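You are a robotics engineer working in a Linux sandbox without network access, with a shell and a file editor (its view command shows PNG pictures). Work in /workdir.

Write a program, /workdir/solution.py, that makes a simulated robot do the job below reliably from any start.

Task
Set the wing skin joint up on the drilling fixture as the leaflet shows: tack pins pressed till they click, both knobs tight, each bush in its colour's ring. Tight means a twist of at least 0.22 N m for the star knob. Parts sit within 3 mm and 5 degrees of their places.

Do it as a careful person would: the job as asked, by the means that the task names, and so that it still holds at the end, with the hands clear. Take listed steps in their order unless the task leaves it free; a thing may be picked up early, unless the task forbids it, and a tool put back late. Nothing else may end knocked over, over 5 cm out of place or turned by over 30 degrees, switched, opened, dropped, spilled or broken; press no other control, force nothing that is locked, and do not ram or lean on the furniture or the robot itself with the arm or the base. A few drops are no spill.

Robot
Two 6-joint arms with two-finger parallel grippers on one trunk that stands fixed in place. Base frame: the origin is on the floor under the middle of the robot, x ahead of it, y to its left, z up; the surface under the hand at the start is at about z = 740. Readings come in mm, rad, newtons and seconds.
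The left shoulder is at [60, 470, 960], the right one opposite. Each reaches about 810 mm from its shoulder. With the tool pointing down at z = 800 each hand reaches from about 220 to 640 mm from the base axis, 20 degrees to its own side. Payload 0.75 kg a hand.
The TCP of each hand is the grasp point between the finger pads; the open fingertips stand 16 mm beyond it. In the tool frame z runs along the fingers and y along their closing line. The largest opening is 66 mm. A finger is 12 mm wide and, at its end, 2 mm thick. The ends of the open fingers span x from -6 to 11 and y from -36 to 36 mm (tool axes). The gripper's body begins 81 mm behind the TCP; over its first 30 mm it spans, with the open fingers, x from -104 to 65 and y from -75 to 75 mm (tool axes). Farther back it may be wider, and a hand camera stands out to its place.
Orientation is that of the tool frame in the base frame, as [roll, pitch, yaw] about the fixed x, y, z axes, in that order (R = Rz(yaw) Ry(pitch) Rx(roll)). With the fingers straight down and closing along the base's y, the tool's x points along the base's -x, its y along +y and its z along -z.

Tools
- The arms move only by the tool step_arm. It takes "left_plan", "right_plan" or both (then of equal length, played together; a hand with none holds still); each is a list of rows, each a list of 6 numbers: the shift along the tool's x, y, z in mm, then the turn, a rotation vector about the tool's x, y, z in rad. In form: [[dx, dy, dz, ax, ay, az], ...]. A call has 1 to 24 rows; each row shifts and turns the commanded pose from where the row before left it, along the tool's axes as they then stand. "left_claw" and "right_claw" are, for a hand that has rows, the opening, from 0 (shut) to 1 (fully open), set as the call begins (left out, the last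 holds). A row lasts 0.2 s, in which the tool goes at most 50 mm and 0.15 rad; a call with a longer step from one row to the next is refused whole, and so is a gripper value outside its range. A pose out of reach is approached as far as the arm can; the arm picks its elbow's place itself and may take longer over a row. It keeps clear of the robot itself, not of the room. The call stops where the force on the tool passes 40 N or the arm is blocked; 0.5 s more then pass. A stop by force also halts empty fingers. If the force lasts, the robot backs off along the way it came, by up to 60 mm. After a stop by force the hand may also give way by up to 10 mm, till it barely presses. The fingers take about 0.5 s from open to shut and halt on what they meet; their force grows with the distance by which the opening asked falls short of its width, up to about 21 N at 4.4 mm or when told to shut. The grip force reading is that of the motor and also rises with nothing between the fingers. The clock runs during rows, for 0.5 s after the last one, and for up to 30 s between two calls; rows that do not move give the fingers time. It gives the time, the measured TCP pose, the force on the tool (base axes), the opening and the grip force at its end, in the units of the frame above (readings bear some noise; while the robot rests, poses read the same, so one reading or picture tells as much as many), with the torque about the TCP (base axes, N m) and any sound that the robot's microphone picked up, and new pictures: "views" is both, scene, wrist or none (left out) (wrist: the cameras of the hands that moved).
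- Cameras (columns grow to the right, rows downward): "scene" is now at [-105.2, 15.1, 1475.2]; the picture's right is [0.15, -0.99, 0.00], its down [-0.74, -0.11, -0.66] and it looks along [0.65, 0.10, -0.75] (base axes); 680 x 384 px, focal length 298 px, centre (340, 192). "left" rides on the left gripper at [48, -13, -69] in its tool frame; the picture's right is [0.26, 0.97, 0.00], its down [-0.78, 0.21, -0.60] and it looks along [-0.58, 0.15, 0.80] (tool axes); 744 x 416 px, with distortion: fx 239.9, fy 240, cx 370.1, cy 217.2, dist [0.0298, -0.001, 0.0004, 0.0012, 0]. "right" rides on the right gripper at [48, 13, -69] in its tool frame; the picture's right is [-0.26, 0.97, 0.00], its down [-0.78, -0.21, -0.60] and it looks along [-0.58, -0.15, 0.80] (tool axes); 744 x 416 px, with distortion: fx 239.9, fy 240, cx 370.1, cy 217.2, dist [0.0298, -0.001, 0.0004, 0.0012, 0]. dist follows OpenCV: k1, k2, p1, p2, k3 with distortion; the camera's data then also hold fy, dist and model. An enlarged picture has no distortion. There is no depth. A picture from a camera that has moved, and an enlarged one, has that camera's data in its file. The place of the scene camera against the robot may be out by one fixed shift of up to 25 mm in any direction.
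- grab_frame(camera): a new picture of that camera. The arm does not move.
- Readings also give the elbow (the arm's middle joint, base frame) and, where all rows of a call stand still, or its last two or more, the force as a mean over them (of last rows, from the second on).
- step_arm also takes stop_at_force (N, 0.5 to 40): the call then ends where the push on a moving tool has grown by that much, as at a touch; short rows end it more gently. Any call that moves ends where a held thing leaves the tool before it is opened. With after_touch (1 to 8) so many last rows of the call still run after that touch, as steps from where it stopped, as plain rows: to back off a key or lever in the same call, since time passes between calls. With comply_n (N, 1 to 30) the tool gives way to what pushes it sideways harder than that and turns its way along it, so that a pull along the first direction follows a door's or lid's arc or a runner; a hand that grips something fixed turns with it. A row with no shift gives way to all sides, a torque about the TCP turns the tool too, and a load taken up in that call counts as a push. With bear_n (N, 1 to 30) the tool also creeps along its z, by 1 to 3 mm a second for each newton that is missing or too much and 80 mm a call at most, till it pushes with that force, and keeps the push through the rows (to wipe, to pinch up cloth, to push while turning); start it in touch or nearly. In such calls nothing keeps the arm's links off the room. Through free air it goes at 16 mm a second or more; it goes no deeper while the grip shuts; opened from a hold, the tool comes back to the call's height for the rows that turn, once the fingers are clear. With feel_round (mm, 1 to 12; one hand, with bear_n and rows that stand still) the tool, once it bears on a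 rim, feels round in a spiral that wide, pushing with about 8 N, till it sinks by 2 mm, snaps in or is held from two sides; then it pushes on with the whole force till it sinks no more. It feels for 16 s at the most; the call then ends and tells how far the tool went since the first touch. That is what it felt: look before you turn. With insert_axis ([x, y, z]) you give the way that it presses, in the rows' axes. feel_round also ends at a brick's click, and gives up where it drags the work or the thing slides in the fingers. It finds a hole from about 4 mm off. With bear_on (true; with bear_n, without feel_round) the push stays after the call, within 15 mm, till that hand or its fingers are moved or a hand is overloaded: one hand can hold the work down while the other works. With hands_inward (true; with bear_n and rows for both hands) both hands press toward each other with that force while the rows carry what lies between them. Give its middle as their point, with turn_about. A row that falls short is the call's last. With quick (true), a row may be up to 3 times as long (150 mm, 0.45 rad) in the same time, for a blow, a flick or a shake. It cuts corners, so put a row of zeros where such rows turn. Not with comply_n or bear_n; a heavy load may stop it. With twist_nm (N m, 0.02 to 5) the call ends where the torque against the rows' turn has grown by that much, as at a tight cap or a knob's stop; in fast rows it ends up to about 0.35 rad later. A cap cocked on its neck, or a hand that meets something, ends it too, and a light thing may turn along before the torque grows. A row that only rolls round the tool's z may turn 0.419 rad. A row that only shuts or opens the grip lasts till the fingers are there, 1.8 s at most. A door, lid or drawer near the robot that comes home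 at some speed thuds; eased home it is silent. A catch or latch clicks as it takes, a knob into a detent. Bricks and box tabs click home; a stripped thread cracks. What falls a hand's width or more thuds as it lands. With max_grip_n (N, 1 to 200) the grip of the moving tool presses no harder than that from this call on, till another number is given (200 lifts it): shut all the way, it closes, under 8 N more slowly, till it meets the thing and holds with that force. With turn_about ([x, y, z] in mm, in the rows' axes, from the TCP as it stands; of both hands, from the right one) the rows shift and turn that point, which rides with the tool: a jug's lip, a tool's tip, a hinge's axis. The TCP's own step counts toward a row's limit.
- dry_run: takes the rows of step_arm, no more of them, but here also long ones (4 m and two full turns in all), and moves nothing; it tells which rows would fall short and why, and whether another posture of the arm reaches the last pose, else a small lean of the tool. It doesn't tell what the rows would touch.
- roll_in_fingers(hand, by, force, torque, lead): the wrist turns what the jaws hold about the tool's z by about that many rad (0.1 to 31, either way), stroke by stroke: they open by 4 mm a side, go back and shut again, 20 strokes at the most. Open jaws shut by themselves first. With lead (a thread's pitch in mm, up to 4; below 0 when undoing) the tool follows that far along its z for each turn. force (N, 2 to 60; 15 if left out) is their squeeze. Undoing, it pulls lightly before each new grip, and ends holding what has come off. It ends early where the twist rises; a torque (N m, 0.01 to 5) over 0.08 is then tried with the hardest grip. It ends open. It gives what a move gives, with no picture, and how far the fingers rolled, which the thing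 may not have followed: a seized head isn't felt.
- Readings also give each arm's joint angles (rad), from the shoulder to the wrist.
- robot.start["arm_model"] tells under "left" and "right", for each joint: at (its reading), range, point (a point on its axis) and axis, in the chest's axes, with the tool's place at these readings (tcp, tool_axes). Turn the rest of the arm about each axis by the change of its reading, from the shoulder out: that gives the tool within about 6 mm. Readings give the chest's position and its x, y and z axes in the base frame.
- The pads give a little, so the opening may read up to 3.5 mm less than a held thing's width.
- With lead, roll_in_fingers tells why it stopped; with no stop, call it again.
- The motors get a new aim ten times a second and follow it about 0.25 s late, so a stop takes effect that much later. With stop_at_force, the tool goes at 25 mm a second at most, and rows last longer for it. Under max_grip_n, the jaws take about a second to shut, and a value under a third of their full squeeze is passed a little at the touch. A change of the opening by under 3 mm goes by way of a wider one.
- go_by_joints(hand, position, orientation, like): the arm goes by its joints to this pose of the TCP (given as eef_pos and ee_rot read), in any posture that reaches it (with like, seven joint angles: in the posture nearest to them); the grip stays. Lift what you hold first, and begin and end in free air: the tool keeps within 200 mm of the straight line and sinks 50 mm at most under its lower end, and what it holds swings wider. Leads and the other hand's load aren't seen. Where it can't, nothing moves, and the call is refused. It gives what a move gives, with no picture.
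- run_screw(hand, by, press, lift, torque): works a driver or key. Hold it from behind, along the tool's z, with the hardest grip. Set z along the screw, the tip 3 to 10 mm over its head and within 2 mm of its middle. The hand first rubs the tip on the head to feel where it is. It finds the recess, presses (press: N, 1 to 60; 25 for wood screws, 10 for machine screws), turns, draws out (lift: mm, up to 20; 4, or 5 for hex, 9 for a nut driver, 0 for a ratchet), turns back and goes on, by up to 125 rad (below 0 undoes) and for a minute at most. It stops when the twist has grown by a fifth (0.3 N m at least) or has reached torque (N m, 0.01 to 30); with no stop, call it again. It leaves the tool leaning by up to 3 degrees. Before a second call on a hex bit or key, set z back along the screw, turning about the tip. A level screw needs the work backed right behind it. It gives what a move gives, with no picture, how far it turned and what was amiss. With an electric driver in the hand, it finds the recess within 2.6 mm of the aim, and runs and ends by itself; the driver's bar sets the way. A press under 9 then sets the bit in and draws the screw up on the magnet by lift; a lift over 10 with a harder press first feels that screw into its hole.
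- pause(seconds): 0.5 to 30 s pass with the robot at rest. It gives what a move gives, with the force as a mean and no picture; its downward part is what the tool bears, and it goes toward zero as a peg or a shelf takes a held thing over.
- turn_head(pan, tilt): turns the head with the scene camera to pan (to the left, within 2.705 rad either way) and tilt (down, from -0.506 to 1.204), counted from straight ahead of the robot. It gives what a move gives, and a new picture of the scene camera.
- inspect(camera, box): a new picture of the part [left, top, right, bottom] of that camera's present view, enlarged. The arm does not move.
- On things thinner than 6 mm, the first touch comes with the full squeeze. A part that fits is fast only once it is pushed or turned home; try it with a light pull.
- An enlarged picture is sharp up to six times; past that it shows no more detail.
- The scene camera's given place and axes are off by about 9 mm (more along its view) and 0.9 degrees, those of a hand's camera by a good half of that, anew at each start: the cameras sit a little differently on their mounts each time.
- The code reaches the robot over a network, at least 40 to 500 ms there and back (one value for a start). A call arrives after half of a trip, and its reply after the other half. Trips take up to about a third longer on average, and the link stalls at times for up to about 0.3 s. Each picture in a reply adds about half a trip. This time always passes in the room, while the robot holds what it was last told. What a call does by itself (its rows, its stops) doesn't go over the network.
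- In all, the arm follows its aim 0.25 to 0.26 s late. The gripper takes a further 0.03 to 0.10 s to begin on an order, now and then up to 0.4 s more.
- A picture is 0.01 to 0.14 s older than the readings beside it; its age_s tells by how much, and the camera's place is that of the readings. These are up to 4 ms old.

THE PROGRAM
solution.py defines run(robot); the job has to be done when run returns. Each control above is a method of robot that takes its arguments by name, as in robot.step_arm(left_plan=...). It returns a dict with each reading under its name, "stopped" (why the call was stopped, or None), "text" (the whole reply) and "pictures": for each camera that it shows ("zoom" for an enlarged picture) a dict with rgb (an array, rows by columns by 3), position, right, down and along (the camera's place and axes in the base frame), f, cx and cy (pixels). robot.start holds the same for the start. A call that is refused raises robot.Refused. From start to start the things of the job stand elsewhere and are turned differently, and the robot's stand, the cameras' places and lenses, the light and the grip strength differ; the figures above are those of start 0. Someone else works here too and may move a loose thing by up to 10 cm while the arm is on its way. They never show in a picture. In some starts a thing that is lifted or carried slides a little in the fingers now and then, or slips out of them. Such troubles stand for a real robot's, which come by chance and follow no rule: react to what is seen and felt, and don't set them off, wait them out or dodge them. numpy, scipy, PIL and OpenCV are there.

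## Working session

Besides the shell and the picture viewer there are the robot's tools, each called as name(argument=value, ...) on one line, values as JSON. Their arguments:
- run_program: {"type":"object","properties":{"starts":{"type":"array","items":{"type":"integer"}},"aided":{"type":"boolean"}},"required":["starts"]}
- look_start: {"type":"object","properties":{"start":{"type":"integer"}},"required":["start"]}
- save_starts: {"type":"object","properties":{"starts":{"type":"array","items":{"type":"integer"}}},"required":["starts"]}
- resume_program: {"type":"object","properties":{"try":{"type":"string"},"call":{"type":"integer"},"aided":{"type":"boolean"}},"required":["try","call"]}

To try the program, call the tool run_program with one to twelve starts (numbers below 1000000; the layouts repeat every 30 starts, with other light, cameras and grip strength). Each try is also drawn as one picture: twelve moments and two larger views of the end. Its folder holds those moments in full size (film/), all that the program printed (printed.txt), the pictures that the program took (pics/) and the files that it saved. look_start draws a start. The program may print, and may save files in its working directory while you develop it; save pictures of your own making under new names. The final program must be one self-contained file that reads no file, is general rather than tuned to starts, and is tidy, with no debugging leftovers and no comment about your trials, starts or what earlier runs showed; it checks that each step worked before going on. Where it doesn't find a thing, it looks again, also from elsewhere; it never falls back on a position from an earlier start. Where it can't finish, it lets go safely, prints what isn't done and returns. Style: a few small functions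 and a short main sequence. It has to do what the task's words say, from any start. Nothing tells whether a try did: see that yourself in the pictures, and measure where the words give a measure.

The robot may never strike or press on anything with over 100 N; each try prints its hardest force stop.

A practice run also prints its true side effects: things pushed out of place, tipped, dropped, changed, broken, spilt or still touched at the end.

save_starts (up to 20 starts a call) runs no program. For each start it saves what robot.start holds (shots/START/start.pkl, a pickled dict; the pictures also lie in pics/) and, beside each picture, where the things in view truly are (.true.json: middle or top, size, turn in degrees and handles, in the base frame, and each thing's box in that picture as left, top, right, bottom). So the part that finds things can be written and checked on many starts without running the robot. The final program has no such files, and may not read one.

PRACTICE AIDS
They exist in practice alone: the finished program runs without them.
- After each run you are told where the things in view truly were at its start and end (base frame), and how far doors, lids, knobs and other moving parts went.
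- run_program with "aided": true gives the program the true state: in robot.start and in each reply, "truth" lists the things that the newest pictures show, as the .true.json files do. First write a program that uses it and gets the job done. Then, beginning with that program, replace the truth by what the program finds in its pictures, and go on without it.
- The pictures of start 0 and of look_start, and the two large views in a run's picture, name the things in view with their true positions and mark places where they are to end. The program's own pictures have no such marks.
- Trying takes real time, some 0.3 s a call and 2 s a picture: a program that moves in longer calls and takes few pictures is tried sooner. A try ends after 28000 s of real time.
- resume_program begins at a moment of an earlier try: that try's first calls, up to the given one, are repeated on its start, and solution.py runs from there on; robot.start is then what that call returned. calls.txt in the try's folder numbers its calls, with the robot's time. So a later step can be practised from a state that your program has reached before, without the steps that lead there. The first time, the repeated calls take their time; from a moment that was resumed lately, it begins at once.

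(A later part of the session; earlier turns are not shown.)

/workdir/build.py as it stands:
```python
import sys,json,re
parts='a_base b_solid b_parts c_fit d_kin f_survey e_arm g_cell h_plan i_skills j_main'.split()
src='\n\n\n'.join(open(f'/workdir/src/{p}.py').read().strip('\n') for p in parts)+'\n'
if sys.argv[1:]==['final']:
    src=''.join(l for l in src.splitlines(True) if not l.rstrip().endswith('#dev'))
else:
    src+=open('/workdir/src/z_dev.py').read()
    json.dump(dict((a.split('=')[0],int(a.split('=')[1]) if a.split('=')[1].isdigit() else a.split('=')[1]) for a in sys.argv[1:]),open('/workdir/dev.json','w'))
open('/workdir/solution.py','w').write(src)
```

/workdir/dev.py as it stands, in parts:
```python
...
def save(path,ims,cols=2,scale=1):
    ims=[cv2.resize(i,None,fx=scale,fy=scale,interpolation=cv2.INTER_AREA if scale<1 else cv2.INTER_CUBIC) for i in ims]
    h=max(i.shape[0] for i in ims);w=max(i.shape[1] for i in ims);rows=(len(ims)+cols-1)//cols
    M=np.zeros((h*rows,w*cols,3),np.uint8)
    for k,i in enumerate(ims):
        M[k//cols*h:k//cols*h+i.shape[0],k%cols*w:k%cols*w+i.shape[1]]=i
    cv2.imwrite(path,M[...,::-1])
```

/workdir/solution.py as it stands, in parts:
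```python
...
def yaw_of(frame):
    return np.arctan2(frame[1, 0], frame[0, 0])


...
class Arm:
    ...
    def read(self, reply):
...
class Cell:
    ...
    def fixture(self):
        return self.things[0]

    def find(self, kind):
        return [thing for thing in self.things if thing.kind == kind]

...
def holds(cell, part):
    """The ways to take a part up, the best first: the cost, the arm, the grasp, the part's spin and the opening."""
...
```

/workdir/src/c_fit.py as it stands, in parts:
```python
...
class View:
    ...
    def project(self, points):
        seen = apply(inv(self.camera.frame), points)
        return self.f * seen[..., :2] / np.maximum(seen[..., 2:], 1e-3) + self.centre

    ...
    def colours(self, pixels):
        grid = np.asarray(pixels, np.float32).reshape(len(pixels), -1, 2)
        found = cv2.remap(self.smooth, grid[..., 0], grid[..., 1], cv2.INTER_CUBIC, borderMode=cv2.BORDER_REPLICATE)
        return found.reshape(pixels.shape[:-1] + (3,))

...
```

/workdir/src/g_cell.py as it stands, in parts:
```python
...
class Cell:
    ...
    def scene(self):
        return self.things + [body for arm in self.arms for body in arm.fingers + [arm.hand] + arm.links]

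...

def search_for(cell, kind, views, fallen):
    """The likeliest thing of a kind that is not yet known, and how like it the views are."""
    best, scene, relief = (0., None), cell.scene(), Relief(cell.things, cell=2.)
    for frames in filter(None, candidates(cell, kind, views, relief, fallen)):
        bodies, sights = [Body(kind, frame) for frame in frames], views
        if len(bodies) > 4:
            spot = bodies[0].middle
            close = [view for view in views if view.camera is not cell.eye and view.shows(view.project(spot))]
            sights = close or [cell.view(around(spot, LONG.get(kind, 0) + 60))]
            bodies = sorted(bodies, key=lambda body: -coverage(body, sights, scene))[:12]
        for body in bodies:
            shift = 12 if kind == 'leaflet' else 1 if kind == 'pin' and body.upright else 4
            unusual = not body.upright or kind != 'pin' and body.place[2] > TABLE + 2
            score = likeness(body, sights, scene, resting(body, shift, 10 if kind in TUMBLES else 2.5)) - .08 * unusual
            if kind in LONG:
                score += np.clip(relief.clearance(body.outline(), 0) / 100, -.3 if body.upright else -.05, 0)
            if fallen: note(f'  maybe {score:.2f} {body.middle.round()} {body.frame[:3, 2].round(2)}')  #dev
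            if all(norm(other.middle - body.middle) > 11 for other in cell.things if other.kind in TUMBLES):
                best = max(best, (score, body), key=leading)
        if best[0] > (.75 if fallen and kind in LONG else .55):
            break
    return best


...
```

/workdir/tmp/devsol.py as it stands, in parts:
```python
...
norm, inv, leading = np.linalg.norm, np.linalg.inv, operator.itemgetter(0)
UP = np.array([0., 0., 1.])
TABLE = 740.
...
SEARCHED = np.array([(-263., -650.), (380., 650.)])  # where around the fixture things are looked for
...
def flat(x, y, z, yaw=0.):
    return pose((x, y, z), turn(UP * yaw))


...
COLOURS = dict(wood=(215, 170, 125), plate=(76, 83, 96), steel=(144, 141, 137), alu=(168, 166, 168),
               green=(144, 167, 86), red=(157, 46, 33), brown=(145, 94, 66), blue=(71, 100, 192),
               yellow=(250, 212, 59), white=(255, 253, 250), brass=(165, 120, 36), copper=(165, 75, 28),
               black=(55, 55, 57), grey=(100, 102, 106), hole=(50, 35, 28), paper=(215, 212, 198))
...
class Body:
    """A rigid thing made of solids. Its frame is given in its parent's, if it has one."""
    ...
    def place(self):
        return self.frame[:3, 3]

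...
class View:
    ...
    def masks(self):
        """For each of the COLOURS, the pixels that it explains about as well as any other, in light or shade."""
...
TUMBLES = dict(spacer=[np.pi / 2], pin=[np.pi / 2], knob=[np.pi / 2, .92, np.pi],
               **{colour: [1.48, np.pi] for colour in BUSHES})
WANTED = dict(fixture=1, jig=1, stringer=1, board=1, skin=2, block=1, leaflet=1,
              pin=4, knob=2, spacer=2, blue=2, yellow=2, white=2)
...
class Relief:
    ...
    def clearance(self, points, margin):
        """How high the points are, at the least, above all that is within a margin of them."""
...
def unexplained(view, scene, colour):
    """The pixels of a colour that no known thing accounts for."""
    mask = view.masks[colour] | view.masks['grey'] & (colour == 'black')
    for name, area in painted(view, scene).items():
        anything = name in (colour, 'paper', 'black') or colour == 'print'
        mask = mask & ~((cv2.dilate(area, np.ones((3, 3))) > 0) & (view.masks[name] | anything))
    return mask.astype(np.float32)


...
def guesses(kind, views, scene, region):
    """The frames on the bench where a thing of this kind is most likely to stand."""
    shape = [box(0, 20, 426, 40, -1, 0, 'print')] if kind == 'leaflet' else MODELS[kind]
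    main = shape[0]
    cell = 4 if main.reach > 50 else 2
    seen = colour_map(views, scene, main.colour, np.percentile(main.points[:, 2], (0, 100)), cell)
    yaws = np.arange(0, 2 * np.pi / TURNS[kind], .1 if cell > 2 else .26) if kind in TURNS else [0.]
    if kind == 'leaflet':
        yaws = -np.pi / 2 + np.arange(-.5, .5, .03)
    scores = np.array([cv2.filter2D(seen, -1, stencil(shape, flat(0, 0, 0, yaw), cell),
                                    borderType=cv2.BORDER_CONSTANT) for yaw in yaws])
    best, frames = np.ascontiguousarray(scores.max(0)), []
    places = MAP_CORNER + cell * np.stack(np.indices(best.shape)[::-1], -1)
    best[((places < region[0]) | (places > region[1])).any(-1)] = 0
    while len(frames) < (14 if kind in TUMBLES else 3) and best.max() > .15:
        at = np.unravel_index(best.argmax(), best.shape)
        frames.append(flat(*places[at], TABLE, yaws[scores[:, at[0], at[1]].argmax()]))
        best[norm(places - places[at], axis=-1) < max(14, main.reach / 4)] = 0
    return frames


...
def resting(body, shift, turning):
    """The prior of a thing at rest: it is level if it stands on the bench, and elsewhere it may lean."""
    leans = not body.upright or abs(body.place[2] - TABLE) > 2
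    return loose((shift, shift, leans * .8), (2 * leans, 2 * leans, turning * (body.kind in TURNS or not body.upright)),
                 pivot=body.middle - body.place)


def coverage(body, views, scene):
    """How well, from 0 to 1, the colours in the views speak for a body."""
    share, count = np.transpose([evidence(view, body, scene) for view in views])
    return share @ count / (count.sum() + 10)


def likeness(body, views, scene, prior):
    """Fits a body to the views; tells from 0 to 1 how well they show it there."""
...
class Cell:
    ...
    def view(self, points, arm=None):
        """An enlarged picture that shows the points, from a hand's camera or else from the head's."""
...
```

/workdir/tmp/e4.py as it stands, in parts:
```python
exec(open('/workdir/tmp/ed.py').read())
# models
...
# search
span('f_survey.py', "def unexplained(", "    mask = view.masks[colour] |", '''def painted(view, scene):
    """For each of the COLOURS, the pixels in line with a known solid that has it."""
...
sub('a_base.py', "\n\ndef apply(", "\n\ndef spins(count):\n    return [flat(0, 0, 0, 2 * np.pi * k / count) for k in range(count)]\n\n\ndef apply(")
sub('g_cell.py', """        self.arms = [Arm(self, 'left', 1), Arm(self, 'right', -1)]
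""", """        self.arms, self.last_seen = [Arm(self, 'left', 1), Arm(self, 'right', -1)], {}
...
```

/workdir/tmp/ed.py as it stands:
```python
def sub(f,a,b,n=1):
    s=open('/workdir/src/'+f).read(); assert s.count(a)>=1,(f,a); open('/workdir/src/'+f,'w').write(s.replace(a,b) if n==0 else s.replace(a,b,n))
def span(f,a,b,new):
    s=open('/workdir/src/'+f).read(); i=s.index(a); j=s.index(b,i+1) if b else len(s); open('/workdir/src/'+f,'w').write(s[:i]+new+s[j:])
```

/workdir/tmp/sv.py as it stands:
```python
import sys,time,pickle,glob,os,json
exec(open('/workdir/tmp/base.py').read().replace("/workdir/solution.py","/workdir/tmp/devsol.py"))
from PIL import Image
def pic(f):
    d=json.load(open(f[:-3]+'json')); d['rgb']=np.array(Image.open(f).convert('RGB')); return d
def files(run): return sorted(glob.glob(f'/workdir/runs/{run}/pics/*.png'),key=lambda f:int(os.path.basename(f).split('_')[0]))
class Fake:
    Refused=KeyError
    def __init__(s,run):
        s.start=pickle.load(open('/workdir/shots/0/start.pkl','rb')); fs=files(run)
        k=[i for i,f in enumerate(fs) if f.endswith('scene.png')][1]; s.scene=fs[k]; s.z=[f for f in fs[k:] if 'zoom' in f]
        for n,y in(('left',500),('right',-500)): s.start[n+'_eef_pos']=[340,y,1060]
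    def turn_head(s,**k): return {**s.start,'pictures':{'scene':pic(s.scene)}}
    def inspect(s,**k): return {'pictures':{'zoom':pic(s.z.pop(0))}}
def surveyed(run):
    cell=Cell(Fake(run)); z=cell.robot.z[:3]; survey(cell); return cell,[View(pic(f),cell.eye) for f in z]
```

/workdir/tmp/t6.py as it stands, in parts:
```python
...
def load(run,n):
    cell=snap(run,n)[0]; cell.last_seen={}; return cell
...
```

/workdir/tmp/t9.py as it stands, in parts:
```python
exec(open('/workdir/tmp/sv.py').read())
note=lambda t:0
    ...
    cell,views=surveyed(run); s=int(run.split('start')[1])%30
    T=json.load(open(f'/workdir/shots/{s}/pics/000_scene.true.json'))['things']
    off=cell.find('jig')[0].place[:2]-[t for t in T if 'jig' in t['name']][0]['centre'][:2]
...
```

View /workdir/tmp/a.png

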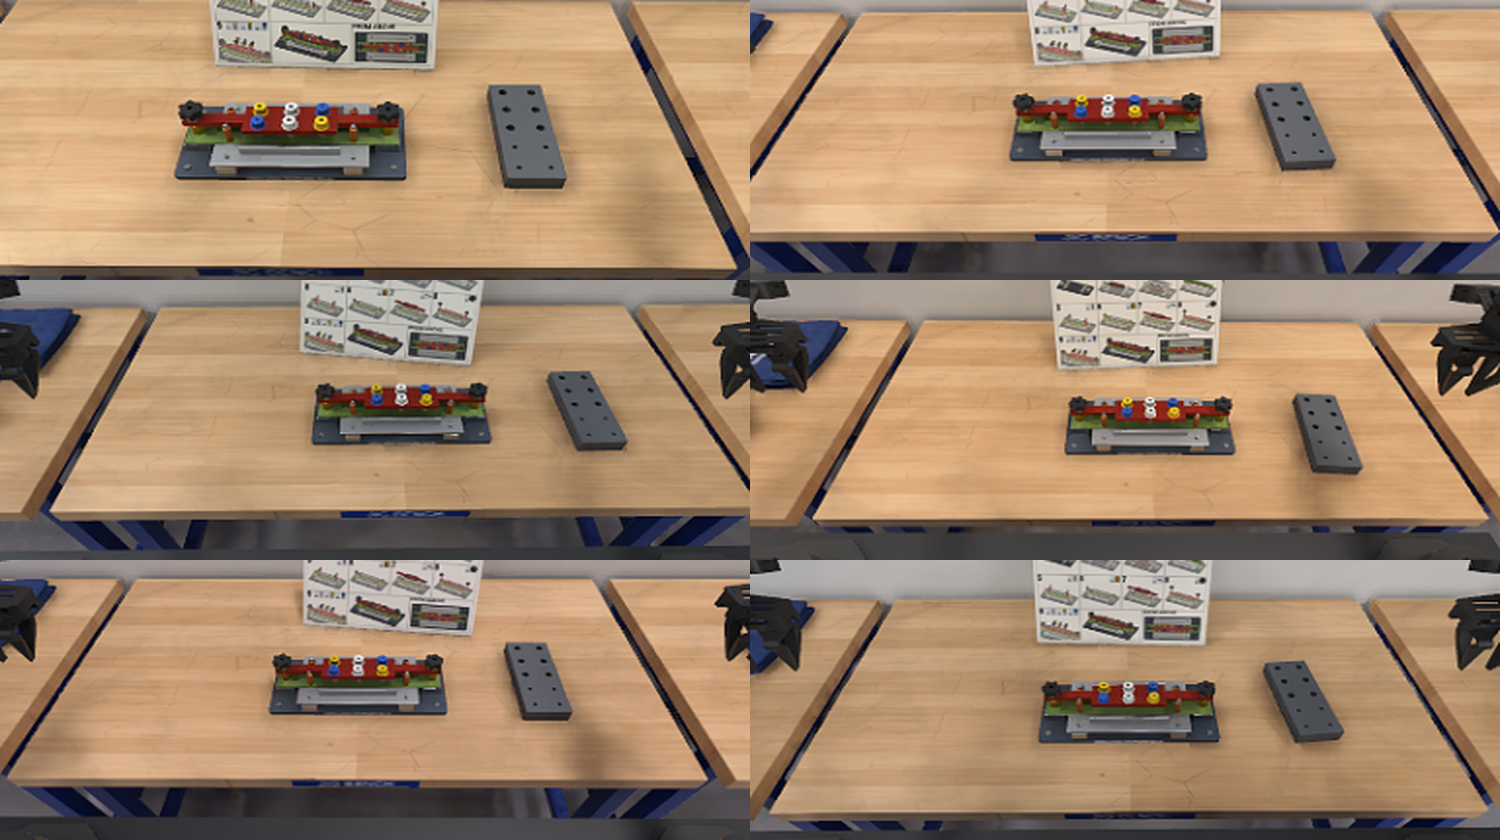

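run_program(starts=[25,26,28,29])

```text
start 25: the program ran to its end; ended at 1494 s after 600 calls; force stops 0; side effects: none; picture: runs/052_start25/film.png
truly, at the start (base frame, mm): backing board middle [314.0, 352.0, 748.0], turned -82.0 degrees; skin panel middle [501.0, 342.0, 752.0], turned -13.0 degrees; skin panel middle [600.0, 489.0, 752.0], turned -171.0 degrees; primed splice stringer middle [338.0, 44.0, 752.0], turned -83.0 degrees; drill jig bar middle [466.0, -216.0, 746.0], turned 0.0 degrees; blue slip bush middle [601.0, -24.0, 761.0], turned -34.0 degrees; blue slip bush middle [613.0, -511.0, 761.0], turned -155.0 degrees; yellow slip bush middle [595.0, -146.0, 761.0], turned 122.0 degrees; yellow slip bush middle [413.0, -500.0, 761.0], turned -77.0 degrees; white slip bush middle [613.0, -421.0, 761.0], turned -92.0 degrees; white slip bush middle [378.0, -286.0, 761.0], turned -9.0 degrees; brass spacer middle [388.0, -381.0, 752.0], turned 83.0 degrees; brass spacer middle [316.0, -295.0, 752.0], turned 7.0 degrees; copper tack pin middle [479.0, -283.0, 784.0], turned -94.0 degrees; copper tack pin middle [475.0, -332.0, 784.0], turned -94.0 degrees; copper tack pin middle [525.0, -286.0, 784.0], turned -94.0 degrees
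truly, at the end (base frame, mm): backing board middle [501.0, 39.0, 760.0], turned -90.0 degrees; skin panel middle [462.0, 40.0, 780.0], turned 90.0 degrees; skin panel middle [539.0, 40.0, 780.0], turned -90.0 degrees; primed splice stringer middle [500.0, 39.0, 784.0], turned -90.0 degrees; drill jig bar middle [500.0, 39.0, 806.0], turned 90.0 degrees; blue slip bush middle [529.0, -564.0, 761.0], turned -159.0 degrees; blue slip bush middle [613.0, -511.0, 761.0], turned -155.0 degrees; yellow slip bush middle [595.0, -146.0, 761.0], turned 122.0 degrees; yellow slip bush middle [413.0, -500.0, 761.0], turned -77.0 degrees; white slip bush middle [613.0, -421.0, 761.0], turned -92.0 degrees; white slip bush middle [378.0, -286.0, 761.0], turned -9.0 degrees; brass spacer middle [500.0, -115.0, 788.0], turned -176.0 degrees; brass spacer middle [500.0, 195.0, 788.0], turned 99.0 degrees; copper tack pin middle [479.0, 140.0, 788.0], turned -32.0 degrees; copper tack pin middle [479.0, -60.0, 789.0], turned -38.0 degrees; copper tack pin middle [521.0, -60.0, 789.0], turned -97.0 degrees
Mishap: the knob is out of reach.
Mishap: the knob is out of reach.
Mishap: the knob is out of reach.
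Mishap: the knob is out of reach.
Mishap: the knob is out of reach.
Mishap: the knob is out of reach.
Mishap: the knob is out of reach.
Mishap: the knob is out of reach.
Not done: knob, knob, yellow, yellow, blue, blue, white, white (too many mishaps).

start 26: the program ran to its end; ended at 2422 s after 959 calls; force stops 0; side effects: none; picture: runs/052_start26/film.png
truly, at the start (base frame, mm): backing board middle [317.0, 499.0, 748.0], turned -101.0 degrees; skin panel middle [442.0, 320.0, 752.0], turned 1.0 degrees; skin panel middle [505.0, 454.0, 752.0], turned -2.0 degrees; primed splice stringer middle [358.0, 65.0, 752.0], turned 97.0 degrees; drill jig bar middle [492.0, -161.0, 746.0], turned 1.0 degrees; blue slip bush middle [709.0, -288.0, 761.0], turned -118.0 degrees; blue slip bush middle [558.0, -221.0, 761.0], turned 52.0 degrees; yellow slip bush middle [489.0, -224.0, 761.0], turned -125.0 degrees; yellow slip bush middle [601.0, 56.0, 761.0], turned -114.0 degrees; white slip bush middle [605.0, -83.0, 761.0], turned -134.0 degrees; white slip bush middle [368.0, -248.0, 761.0], turned -121.0 degrees; brass spacer middle [307.0, -319.0, 752.0], turned -63.0 degrees; brass spacer middle [355.0, -319.0, 752.0], turned 55.0 degrees; copper tack pin middle [423.0, -270.0, 784.0], turned -90.0 degrees; copper tack pin middle [423.0, -320.0, 784.0], turned -90.0 degrees; copper tack pin middle [469.0, -270.0, 784.0], turned -90.0 degrees
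truly, at the end (base frame, mm): backing board middle [500.0, 89.0, 760.0], turned 90.0 degrees; skin panel middle [462.0, 90.0, 780.0], turned 90.0 degrees; skin panel middle [538.0, 90.0, 780.0], turned -90.0 degrees; primed splice stringer middle [500.0, 90.0, 784.0], turned 90.0 degrees; drill jig bar middle [500.0, 90.0, 806.0], turned 90.0 degrees; blue slip bush middle [516.0, 40.0, 805.0], turned -89.0 degrees; blue slip bush middle [484.0, 139.0, 805.0], turned 81.0 degrees; yellow slip bush middle [516.0, 139.0, 805.0], turned -96.0 degrees; yellow slip bush middle [484.0, 39.0, 805.0], turned -158.0 degrees; white slip bush middle [485.0, 90.0, 805.0], turned -163.0 degrees; white slip bush middle [517.0, 89.0, 805.0], turned -75.0 degrees; brass spacer middle [500.0, 244.0, 788.0], turned -3.0 degrees; brass spacer middle [500.0, -65.0, 788.0], turned 83.0 degrees; copper tack pin middle [479.0, 190.0, 788.0], turned -43.0 degrees; copper tack pin middle [521.0, 190.0, 788.0], turned -31.0 degrees; copper tack pin middle [521.0, -10.0, 788.0], turned -33.0 degrees
A knob is tight at 0.43 N m.
A knob is tight at 0.40 N m.
The joint is set up.

start 28: the program ran to its end; ended at 2163 s after 901 calls; force stops 0; side effects: none; picture: runs/052_start28/film.png
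truly, at the start (base frame, mm): backing board middle [303.0, 249.0, 748.0], turned -79.0 degrees; skin panel middle [509.0, 189.0, 752.0], turned -170.0 degrees; skin panel middle [640.0, 369.0, 752.0], turned -157.0 degrees; primed splice stringer middle [337.0, -72.0, 752.0], turned -90.0 degrees; drill jig bar middle [476.0, -312.0, 746.0], turned 6.0 degrees; blue slip bush middle [643.0, -564.0, 761.0], turned 127.0 degrees; blue slip bush middle [365.0, -502.0, 761.0], turned -11.0 degrees; yellow slip bush middle [319.0, -441.0, 761.0], turned -97.0 degrees; yellow slip bush middle [361.0, -448.0, 761.0], turned 77.0 degrees; white slip bush middle [401.0, -141.0, 761.0], turned -103.0 degrees; white slip bush middle [730.0, -427.0, 761.0], turned -144.0 degrees; brass spacer middle [358.0, -394.0, 752.0], turned 75.0 degrees; brass spacer middle [291.0, -589.0, 752.0], turned -109.0 degrees; copper tack pin middle [431.0, -405.0, 784.0], turned -92.0 degrees; copper tack pin middle [429.0, -455.0, 784.0], turned -92.0 degrees; copper tack pin middle [477.0, -407.0, 784.0], turned -92.0 degrees
truly, at the end (base frame, mm): backing board middle [501.0, -60.0, 760.0], turned -90.0 degrees; skin panel middle [539.0, -60.0, 780.0], turned -90.0 degrees; skin panel middle [462.0, -60.0, 780.0], turned 90.0 degrees; primed splice stringer middle [500.0, -60.0, 784.0], turned -90.0 degrees; drill jig bar middle [500.0, -60.0, 806.0], turned 90.0 degrees; blue slip bush middle [485.0, -9.0, 805.0], turned -157.0 degrees; blue slip bush middle [517.0, -110.0, 805.0], turned 67.0 degrees; yellow slip bush middle [517.0, -9.0, 805.0], turned 11.0 degrees; yellow slip bush middle [485.0, -109.0, 805.0], turned 131.0 degrees; white slip bush middle [485.0, -59.0,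 805.0], turned -72.0 degrees; white slip bush middle [517.0, -60.0, 805.0], turned -144.0 degrees; brass spacer middle [501.0, -215.0, 788.0], turned 91.0 degrees; brass spacer middle [500.0, 95.0, 788.0], turned 30.0 degrees; copper tack pin middle [521.0, -160.0, 788.0], turned -90.0 degrees; copper tack pin middle [479.0, -160.0, 788.0], turned -60.0 degrees; copper tack pin middle [521.0, 40.0, 788.0], turned 51.0 degrees
Mishap: the spacer is not seen in the fingers.
A knob is tight at 0.43 N m.
A knob is tight at 0.41 N m.
The joint is set up.

start 29: the program ran to its end; ended at 2227 s after 884 calls; force stops 0; side effects: none; picture: runs/052_start29/film.png
truly, at the start (base frame, mm): backing board middle [318.0, 260.0, 748.0], turned 80.0 degrees; skin panel middle [516.0, 202.0, 752.0], turned -5.0 degrees; skin panel middle [605.0, 339.0, 752.0], turned 4.0 degrees; primed splice stringer middle [330.0, -60.0, 752.0], turned -89.0 degrees; drill jig bar middle [467.0, -301.0, 746.0], turned -2.0 degrees; blue slip bush middle [331.0, -515.0, 761.0], turned 19.0 degrees; blue slip bush middle [416.0, -563.0, 761.0], turned 41.0 degrees; yellow slip bush middle [408.0, -203.0, 761.0], turned -108.0 degrees; yellow slip bush middle [626.0, -217.0, 761.0], turned -115.0 degrees; white slip bush middle [470.0, -564.0, 761.0], turned -9.0 degrees; white slip bush middle [662.0, -511.0, 761.0], turned 70.0 degrees; brass spacer middle [415.0, -661.0, 752.0], turned -14.0 degrees; brass spacer middle [472.0, -519.0, 752.0], turned 9.0 degrees; copper tack pin middle [386.0, -408.0, 784.0], turned -87.0 degrees; copper tack pin middle [389.0, -458.0, 784.0], turned -87.0 degrees; copper tack pin middle [432.0, -406.0, 784.0], turned -87.0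 degrees
truly, at the end (base frame, mm): backing board middle [500.0, -61.0, 760.0], turned -90.0 degrees; skin panel middle [538.0, -60.0, 780.0], turned -90.0 degrees; skin panel middle [462.0, -60.0, 780.0], turned 90.0 degrees; primed splice stringer middle [500.0, -60.0, 784.0], turned -90.0 degrees; drill jig bar middle [500.0, -61.0, 806.0], turned 90.0 degrees; blue slip bush middle [517.0, -111.0, 805.0], turned 34.0 degrees; blue slip bush middle [485.0, -11.0, 805.0], turned 146.0 degrees; yellow slip bush middle [485.0, -111.0, 805.0], turned -124.0 degrees; yellow slip bush middle [517.0, -10.0, 805.0], turned -100.0 degrees; white slip bush middle [517.0, -61.0, 805.0], turned 9.0 degrees; white slip bush middle [485.0, -60.0, 805.0], turned 130.0 degrees; brass spacer middle [500.0, -215.0, 788.0], turned 60.0 degrees; brass spacer middle [500.0, 95.0, 788.0], turned 163.0 degrees; copper tack pin middle [521.0, -160.0, 789.0], turned -35.0 degrees; copper tack pin middle [479.0, -160.0, 789.0], turned -26.0 degrees; copper tack pin middle [521.0, 40.0, 788.0], turned 32.0 degrees
A knob is tight at 0.41 N m.
A knob is tight at 0.39 N m.
The joint is set up.
```

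```bash
cd /workdir && cmp solution.py old/v11/final_candidate.py; cat > tmp/t11.py <<'EOF'
exec(open('/workdir/tmp/sv.py').read())
note=lambda t: print(t) if 'knob' in t else 0
cell,views=surveyed('052_start25'); print(len(cell.things),cell.fixture.place)
pickle.dump(cell,open('/workdir/tmp/c25.pkl','wb'))
for k in cell.find('knob'):
    w=holds(cell,k); print(k.place,np.degrees(yaw_of(k.frame)),len(w),[(round(x[0],1),x[1].name,round(np.degrees(np.arccos(-x[2][2,2]*.9999)))) for x in w[:6]])
fs=files('052_start25')
save([v.rgb for v in views]+[pic(f)['rgb'] for f in fs[-3:]],cols=3)
print([os.path.basename(f) for f in fs[-32:]])
EOF
OMP_NUM_THREADS=1 python tmp/t11.py; tail -32 runs/052_start25/calls.txt | tr '\n' ';'
```

```text
find knob 0.72 (array([ 277.3, -426.5,  755.4]), array([0., 0., 1.]))
find knob 0.40 (array([513.4, 173.8, 755.4]), array([0., 0., 1.]))
22 [498.186  44.28  740.   ]
[ 277.263 -426.495  740.   ] 41.50413544409331 13 [(np.float64(0.9), 'right', 1), (np.float64(1.3), 'right', 5), (np.float64(1.8), 'right', 10), (np.float64(2.5), 'right', 15), (np.float64(3.2), 'right', 20), (np.float64(5.4), 'right', 25)]
[513.416 173.849 740.   ] 34.38480049150679 0 []
['616_zoom.png', '620_zoom.png', '621_zoom.png', '627_zoom.png', '628_zoom.png', '629_zoom.png', '630_zoom.png', '631_zoom.png', '632_zoom.png', '633_zoom.png', '634_zoom.png', '635_zoom.png', '636_zoom.png', '637_zoom.png', '638_zoom.png', '639_zoom.png', '640_zoom.png', '641_zoom.png', '642_zoom.png', '643_zoom.png', '644_zoom.png', '645_zoom.png', '646_zoom.png', '647_zoom.png', '648_zoom.png', '649_zoom.png', '650_zoom.png', '651_zoom.png', '652_zoom.png', '653_zoom.png', '654_zoom.png', '655_zoom.png']
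569 1449.6 s step_arm;570 1455.5 s step_arm;571 1459.6 s step_arm;572 1460.0 s inspect;573 1460.5 s inspect;574 1461.0 s inspect;575 1462.5 s inspect;576 1463.4 s inspect;577 1464.8 s inspect;578 1466.0 s inspect;579 1467.1 s inspect;580 1470.5 s inspect;581 1471.0 s inspect;582 1471.6 s inspect;583 1474.4 s inspect;584 1474.9 s inspect;585 1475.4 s inspect;586 1478.3 s inspect;587 1478.8 s inspect;588 1479.3 s inspect;589 1481.9 s inspect;590 1482.4 s inspect;591 1482.9 s inspect;592 1485.4 s inspect;593 1485.9 s inspect;594 1486.4 s inspect;595 1489.2 s inspect;596 1489.7 s inspect;597 1490.3 s inspect;598 1492.9 s inspect;599 1493.4 s inspect;600 1494.0 s inspect;
```

View /workdir/tmp/a.png

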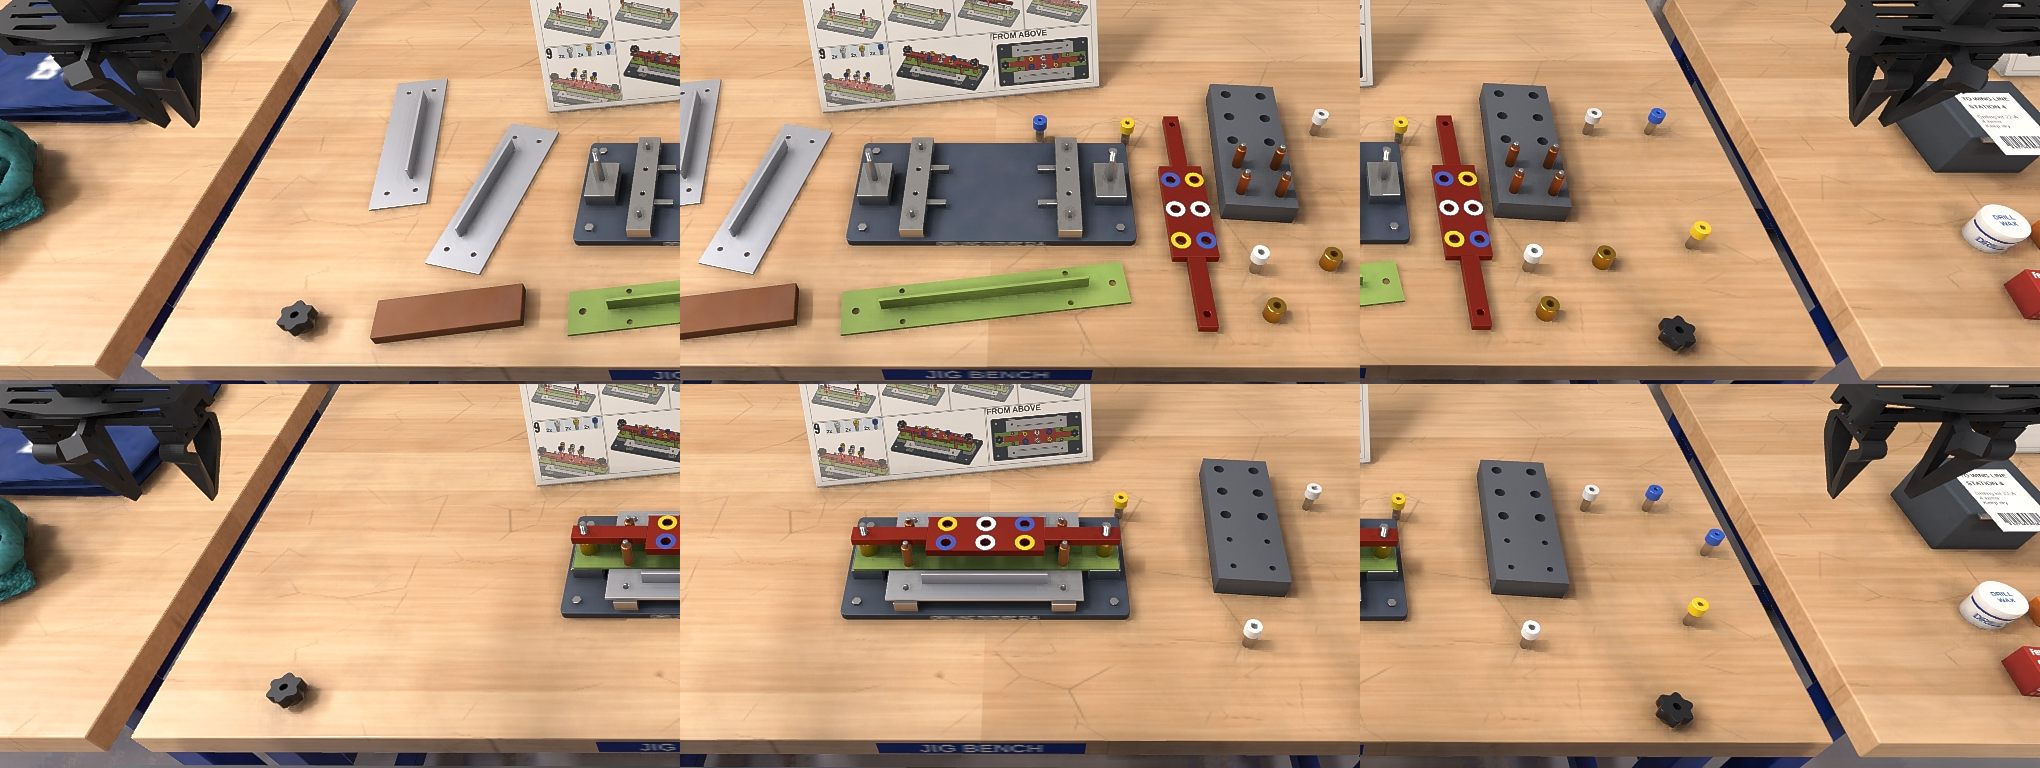

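```bash
cd /workdir && cat > tmp/e.py <<'EOF'
exec(open('/workdir/tmp/ed.py').read())
sub('f_survey.py', "(14 if kind in TUMBLES else 3)", "(60 if kind in TUMBLES else 3)")
sub('g_cell.py', """def search_for(cell, kind, views, fallen):
""", """def has_room(cell, body, relief):
    \"\"\"Whether a thing can be where it seems to be, and is not inside a known one.\"\"\"
    stands = body.kind in TUMBLES and body.upright and body.place[2] < TABLE + 2
    if stands and relief.clearance(body.place[None], 0) < -5:
        return False
    return all(norm(other.middle - body.middle) > 11 for other in cell.things if other.kind in TUMBLES)


def search_for(cell, kind, views, fallen):
""")
sub('g_cell.py', """            if all(norm(other.middle - body.middle) > 11 for other in cell.things if other.kind in TUMBLES):
""", """            if has_room(cell, body, relief):
""")
EOF
python tmp/e.py; python build.py && cp solution.py tmp/devsol.py && python build.py final; cat > tmp/t12.py <<'EOF'
exec(open('/workdir/tmp/sv.py').read())
log=[]; note=log.append
for run in sys.argv[1:]:
    log.clear(); t=time.time(); cell,views=surveyed(run); s=int(run.split('start')[1])%30; t=time.time()-t
    T=json.load(open(f'/workdir/shots/{s}/pics/000_scene.true.json'))['things']
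    off=cell.find('jig')[0].place[:2]-[t for t in T if 'jig' in t['name']][0]['centre'][:2]
    worst=max(min(norm(b.place[:2]-off-t['centre'][:2]) for b in cell.things if b.kind in t['name']) for t in T)
    K=cell.find('knob'); G=guesses('knob',views,[b for b in cell.scene() if b not in K],cell.fixture.place[:2]+SEARCHED)
    print(run,len(cell.things),round(worst),[(b.place-cell.fixture.place)[:2].round().tolist() for b in K],[l.split()[2] for l in log if l.startswith('find knob')],'ranks',[int(np.argmin([norm(g[:3,3]-b.place) for g in G])) for b in K],f'{t:.0f}s',flush=True)
EOF
(OMP_NUM_THREADS=1 timeout 50 python tmp/t12.py 052_start2{5,6,8,9} 048_start2{0,1} 050_start5{4,5,6} & OMP_NUM_THREADS=1 timeout 50 python tmp/t12.py 051_start{50,52,24,27} 048_start2{2,3} 050_start5{7,8,9}; wait); ls -l --time-style=full-iso runs/047_start68/out.txt runs/050_start5[49]/out.txt tmp/pl.out | cut -c24-; ls -lt --time-style=full-iso runs/047_start68/dbg | tail -1
```

```text
051_start50 21 2 [[-195.0, -543.0]] ['0.76', '0.24'] ranks [0] 10s
052_start25 21 4 [[-221.0, -471.0]] ['0.72', '0.20'] ranks [0] 11s
051_start52 22 6 [[-245.0, 401.0], [-46.0, -449.0]] ['0.74', '0.57'] ranks [0, 1] 7s
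052_start26 22 1 [[-37.0, 481.0], [25.0, -530.0]] ['0.83', '0.56'] ranks [0, 1] 7s
051_start24 22 7 [[-220.0, 458.0], [82.0, -565.0]] ['0.66', '0.79'] ranks [0, 1] 6s
052_start28 22 12 [[-70.0, 431.0], [48.0, -499.0]] ['0.63', '0.80'] ranks [0, 1] 9s
051_start27 22 3 [[233.0, 327.0], [62.0, -540.0]] ['0.72', '0.80'] ranks [0, 1] 7s
052_start29 22 5 [[-214.0, -339.0], [-144.0, 455.0]] ['0.72', '0.73'] ranks [0, 1] 5s
048_start22 22 11 [[-254.0, 395.0], [-36.0, -450.0]] ['0.82', '0.58'] ranks [0, 1] 5s
048_start20 22 4 [[-213.0, 493.0], [-196.0, -542.0]] ['0.67', '0.77'] ranks [0, 1] 6s
048_start23 22 6 [[-157.0, -333.0], [-179.0, 533.0]] ['0.74', '0.66'] ranks [0, 1] 5s
t 38683 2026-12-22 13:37:02.021413029 +0000 runs/047_start68/out.txt
t  2130 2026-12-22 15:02:19.929600084 +0000 runs/050_start54/out.txt
t  2129 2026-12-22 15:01:32.229598341 +0000 runs/050_start59/out.txt
t  2260 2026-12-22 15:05:42.689607495 +0000 tmp/pl.out
-rw-r--r-- 1 agent agent   63117 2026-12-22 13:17:15.217723295 +0000 0005.jpg
```

```bash
cd /workdir && cat > tmp/t13.py <<'EOF'
exec(open('/workdir/tmp/sv.py').read())
note=lambda t:0
run=sys.argv[1]; rel=eval(sys.argv[2]); WANTED['knob']=1
cell,views=surveyed(run); p=cell.fixture.place+(*rel,0)
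G=guesses('knob',views,cell.scene(),cell.fixture.place[:2]+SEARCHED); d=[norm(g[:3,3]-p) for g in G]; i=int(np.argmin(d)); print(run,len(G),i,d[i],G[i][:3,3],p)
v=views[0]; px=v.project(p+[(8,0,26),(-8,0,26),(0,10,26),(0,-10,26)]); print(v.colours(px)*v.gain,COLOURS['black'])
for f in (G[i],flat(*p,0),flat(*p,.35),flat(*p,.7)):
    b=Body('knob',f); s=likeness(b,views,cell.scene(),resting(b,4,10)); print(b.place.round(),round(yaw_of(b.frame),2),round(s,2),round(coverage(b,views,cell.scene()),2))
c=np.rint(v.project(p+UP*15)).astype(int); m=unexplained(v,cell.scene(),'black')
for r in m[c[1]-22:c[1]+23:3,c[0]-26:c[0]+27:2]: print(''.join('.#'[int(x)] for x in r))
EOF
(OMP_NUM_THREADS=1 python tmp/t13.py 052_start25 "(-189,486)" > tmp/o1 & OMP_NUM_THREADS=1 python tmp/t13.py 051_start50 "(-213,493)" > tmp/o2; wait); cat tmp/o1 tmp/o2; grep -n "def masks" -B2 -A22 src/c_fit.py; grep -n "def tone" -A8 src/*.py; grep -n "^COLOURS" -A6 src/*.py
```

```text
052_start25 37 36 143.74592913068935 [236. 654. 740.] [309.186 530.28  740.   ]
[[90.352 80.281 73.568]
 [ 4.591  3.452  3.82 ]
 [89.335 83.681 78.794]
 [88.125 86.119 83.819]] (55, 55, 57)
[237. 652. 740.] 0.81 0.04 0.15
[302. 528. 740.] 0.07 0.61 0.85
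[302. 528. 740.] 0.07 0.62 0.84
[310. 532. 740.] 0.66 0.23 0.44
...........................
...........................
...........................
...........................
...............#...........
.........#.................
...................#.......
.........####....##........
........#...#....#.........
.........##......#.........
................##.........
...###......####...........
......#...#................
.......###.................
...........................
051_start50 55 10 132.4413515617337 [242. 748. 740.] [290.881 624.909 740.   ]
[[80.497 79.501 78.137]
 [81.641 79.779 78.353]
 [81.957 81.103 78.612]
 [82.238 80.248 78.919]] (55, 55, 57)
[247. 748. 740.] 0.52 0.09 0.27
[289. 625. 740.] 0.38 0.64 0.85
[289. 625. 740.] 0.43 0.64 0.86
[289. 625. 740.] 0.46 0.65 0.87
...........................
...........................
...........................
.........##.#####.#........
.......#.........##........
.........###.....#.........
........#...#.....#........
.......#####.....##........
...#..........#####........
............##.............
.....###...###.............
...###########.............
.....#...##.#..............
...........................
...........................
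21-
22-    @functools.cached_property
23:    def masks(self):
24-        """For each of the COLOURS, the pixels that it explains about as well as any other, in light or shade."""
25-        seen = tone(self.smooth * self.gain)
26-        off = {name: np.minimum(*(norm(seen - tone(np.multiply(rgb, shade)), axis=2) for shade in (1, .62)))
27-               for name, rgb in COLOURS.items()}
28-        least = np.min(list(off.values()), axis=0)
29-        masks = {name: distance < np.minimum(least + .07, .4) for name, distance in off.items()}
30-        return {**masks, 'print': ~masks['wood']}
31-
32-    def project(self, points):
33-        seen = apply(inv(self.camera.frame), points)
34-        return self.f * seen[..., :2] / np.maximum(seen[..., 2:], 1e-3) + self.centre
35-
36-    def rays(self, pixels):
37-        pixels = np.atleast_2d(pixels)
38-        return unit(np.c_[(pixels - self.centre) / self.f, np.ones(len(pixels))] @ self.camera.frame[:3, :3].T)
39-
40-    def on_level(self, pixels, z):
41-        rays = self.rays(pixels)
42-        return self.camera.place + rays * (z - self.camera.place[2]) / rays[:, 2:]
43-
44-    def shows(self, pixels, margin=3):
45-        return ((pixels > margin) & (pixels < self.size - 1 - margin)).all(-1)
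src/c_fit.py:3:def tone(rgb):
src/c_fit.py-4-    """Colour coordinates in which brightness counts less than hue."""
src/c_fit.py-5-    level = np.log(np.maximum(np.asarray(rgb, np.float32), 0) + 25)
src/c_fit.py-6-    return level - .6 * level.mean(-1, keepdims=True)
src/c_fit.py-7-
src/c_fit.py-8-
src/c_fit.py-9-class View:
src/c_fit.py-10-    """A picture, taken by the camera that a body stands for."""
src/c_fit.py-11-
src/b_solid.py:3:COLOURS = dict(wood=(215, 170, 125), plate=(76, 83, 96), steel=(144, 141, 137), alu=(168, 166, 168),
src/b_solid.py-4-               green=(144, 167, 86), red=(157, 46, 33), brown=(145, 94, 66), blue=(71, 100, 192),
src/b_solid.py-5-               yellow=(250, 212, 59), white=(255, 253, 250), brass=(165, 120, 36), copper=(165, 75, 28),
src/b_solid.py-6-               black=(55, 55, 57), grey=(100, 102, 106), hole=(50, 35, 28), paper=(215, 212, 198))
src/b_solid.py-7-
src/b_solid.py-8-
src/b_solid.py-9-class Hull:
```

```bash
cd /workdir && cat > tmp/e.py <<'EOF'
exec(open('/workdir/tmp/ed.py').read())
sub('f_survey.py', "(60 if kind in TUMBLES else 3)", "(20 if kind in TUMBLES else 3)")
sub('f_survey.py', """    mask = view.masks[colour] | view.masks['grey'] & (colour == 'black')
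""", """    mask = view.masks[colour] | (view.masks['grey'] | view.masks['steel']) & (colour == 'black')
""")
sub('f_survey.py', "that no known thing accounts for.", "that no known thing accounts for. Where the light catches it, black looks grey.")
EOF
python tmp/e.py; python build.py && cp solution.py tmp/devsol.py && python build.py final; cat >> tmp/t12.py <<'EOF'
    if run[-2:] in ('25','50','23','26'):
        cell.view=lambda pts,arm=None: min(views,key=lambda v:norm(v.project(np.mean(pts,0))-v.size/2))
        print('   ghost',round(search_for(cell,'knob',views,True)[0],2),end='')
        for b in K:
            cell.things.remove(b); sc,n=search_for(cell,'knob',views,True); cell.things.append(b); print(' refind',round(sc,2),(n.place-b.place).round(),end='')
        print(flush=True)
EOF
(OMP_NUM_THREADS=1 timeout 70 python tmp/t12.py 052_start2{5,6,8,9} 048_start2{0,1} 050_start5{4,5,6} & OMP_NUM_THREADS=1 timeout 70 python tmp/t12.py 051_start{50,52,24,27} 048_start2{2,3} 050_start5{7,8,9}; wait); awk 'length>120' solution.py
```

```text
051_start50 22 2 [[-195.0, -543.0], [-215.0, 493.0]] ['0.76', '0.66'] ranks [0, 1] 6s
052_start25 22 4 [[-221.0, -471.0], [-197.0, 484.0]] ['0.72', '0.63'] ranks [0, 2] 8s
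   ghost 0.24 refind 0.76 [-0.  0.  0.] refind 0.66 [-0. -0.  0.]
   ghost 0.37 refind 0.75 [-0.  0.  0.] refind 0.63 [0. 0. 0.]
051_start52 22 6 [[-245.0, 401.0], [-46.0, -449.0]] ['0.74', '0.57'] ranks [0, 1] 6s
052_start26 22 1 [[-37.0, 481.0], [25.0, -530.0]] ['0.83', '0.56'] ranks [0, 1] 7s
051_start24 22 7 [[-220.0, 458.0], [82.0, -565.0]] ['0.66', '0.79'] ranks [0, 1] 6s
   ghost 0.15 refind 0.84 [-0. -0.  0.] refind 0.65 [-0.  1.  0.]
051_start27 22 3 [[233.0, 327.0], [62.0, -540.0]] ['0.72', '0.80'] ranks [0, 2] 7s
052_start28 21 438 [[-70.0, 431.0], [48.0, -499.0]] ['0.63', '0.80'] ranks [0, 1] 9s
048_start22 22 11 [[-254.0, 395.0], [-36.0, -450.0]] ['0.83', '0.58'] ranks [0, 1] 7s
052_start29 22 5 [[-214.0, -339.0], [-144.0, 455.0]] ['0.72', '0.73'] ranks [0, 1] 6s
048_start23 22 6 [[-157.0, -333.0], [-179.0, 533.0]] ['0.74', '0.66'] ranks [0, 1] 7s
048_start20 22 4 [[-213.0, 493.0], [-196.0, -542.0]] ['0.66', '0.77'] ranks [0, 1] 7s
   ghost 0.43 refind 0.75 [-0.  0.  0.] refind 0.65 [-0. -0.  0.]
048_start21 22 2 [[12.0, -537.0], [-88.0, 398.0]] ['0.80', '0.56'] ranks [1, 0] 6s
050_start57 22 8 [[231.0, 328.0], [65.0, -540.0]] ['0.70', '0.80'] ranks [0, 1] 7s
```

```bash
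cd /workdir; ls src; grep -n "has_room" -A14 src/g_cell.py | head -80; cat tmp/t12.py; cat build.py
```

```text
a_base.py
b_parts.py
b_solid.py
c_fit.py
d_kin.py
e0.py
e1.py
e2.py
e3.py
e_arm.py
f_survey.py
g_cell.py
h_plan.py
i_skills.py
j_main.py
log.py
z_dev.py
101:def has_room(cell, body, relief):
102-    """Whether a thing can be where it seems to be, and is not inside a known one."""
103-    stands = body.kind in TUMBLES and body.upright and body.place[2] < TABLE + 2
104-    if stands and relief.clearance(body.place[None], 0) < -5:
105-        return False
106-    return all(norm(other.middle - body.middle) > 11 for other in cell.things if other.kind in TUMBLES)
107-
108-
109-def search_for(cell, kind, views, fallen):
110-    """The likeliest thing of a kind that is not yet known, and how like it the views are."""
111-    best, scene, relief = (0., None), cell.scene(), Relief(cell.things, cell=2.)
112-    for frames in filter(None, candidates(cell, kind, views, relief, fallen)):
113-        bodies, sights = [Body(kind, frame) for frame in frames], views
114-        if len(bodies) > 4:
115-            spot = bodies[0].middle
--
126:            if has_room(cell, body, relief):
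127-                best = max(best, (score, body), key=leading)
128-        if best[0] > (.75 if fallen and kind in LONG else .55):
129-            break
130-    return best
131-
132-
133-def find_missing(cell, views, kinds, fallen=False):
134-    """Adds to the known things what the views show of those that are missing."""
135-    for kind in kinds:
136-        while len(cell.find(kind)) < WANTED[kind]:
137-            score, body = search_for(cell, kind, views, fallen)
138-            note(f'find {kind} {score:.2f} {body and (body.middle.round(1), body.frame[:3, 2].round(2))}')  #dev
139-            if score < .3:
140-                break
exec(open('/workdir/tmp/sv.py').read())
log=[]; note=log.append
for run in sys.argv[1:]:
    log.clear(); t=time.time(); cell,views=surveyed(run); s=int(run.split('start')[1])%30; t=time.time()-t
    T=json.load(open(f'/workdir/shots/{s}/pics/000_scene.true.json'))['things']
    off=cell.find('jig')[0].place[:2]-[t for t in T if 'jig' in t['name']][0]['centre'][:2]
    worst=max(min(norm(b.place[:2]-off-t['centre'][:2]) for b in cell.things if b.kind in t['name']) for t in T)
    K=cell.find('knob'); G=guesses('knob',views,[b for b in cell.scene() if b not in K],cell.fixture.place[:2]+SEARCHED)
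    print(run,len(cell.things),round(worst),[(b.place-cell.fixture.place)[:2].round().tolist() for b in K],[l.split()[2] for l in log if l.startswith('find knob')],'ranks',[int(np.argmin([norm(g[:3,3]-b.place) for g in G])) for b in K],f'{t:.0f}s',flush=True)
    if run[-2:] in ('25','50','23','26'):
        cell.view=lambda pts,arm=None: min(views,key=lambda v:norm(v.project(np.mean(pts,0))-v.size/2))
        print('   ghost',round(search_for(cell,'knob',views,True)[0],2),end='')
        for b in K:
            cell.things.remove(b); sc,n=search_for(cell,'knob',views,True); cell.things.append(b); print(' refind',round(sc,2),(n.place-b.place).round(),end='')
        print(flush=True)
import sys,json,re
parts='a_base b_solid b_parts c_fit d_kin f_survey e_arm g_cell h_plan i_skills j_main'.split()
src='\n\n\n'.join(open(f'/workdir/src/{p}.py').read().strip('\n') for p in parts)+'\n'
if sys.argv[1:]==['final']:
    src=''.join(l for l in src.splitlines(True) if not l.rstrip().endswith('#dev'))
else:
    src+=open('/workdir/src/z_dev.py').read()
    json.dump(dict((a.split('=')[0],int(a.split('=')[1]) if a.split('=')[1].isdigit() else a.split('=')[1]) for a in sys.argv[1:]),open('/workdir/dev.json','w'))
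open('/workdir/solution.py','w').write(src)
```

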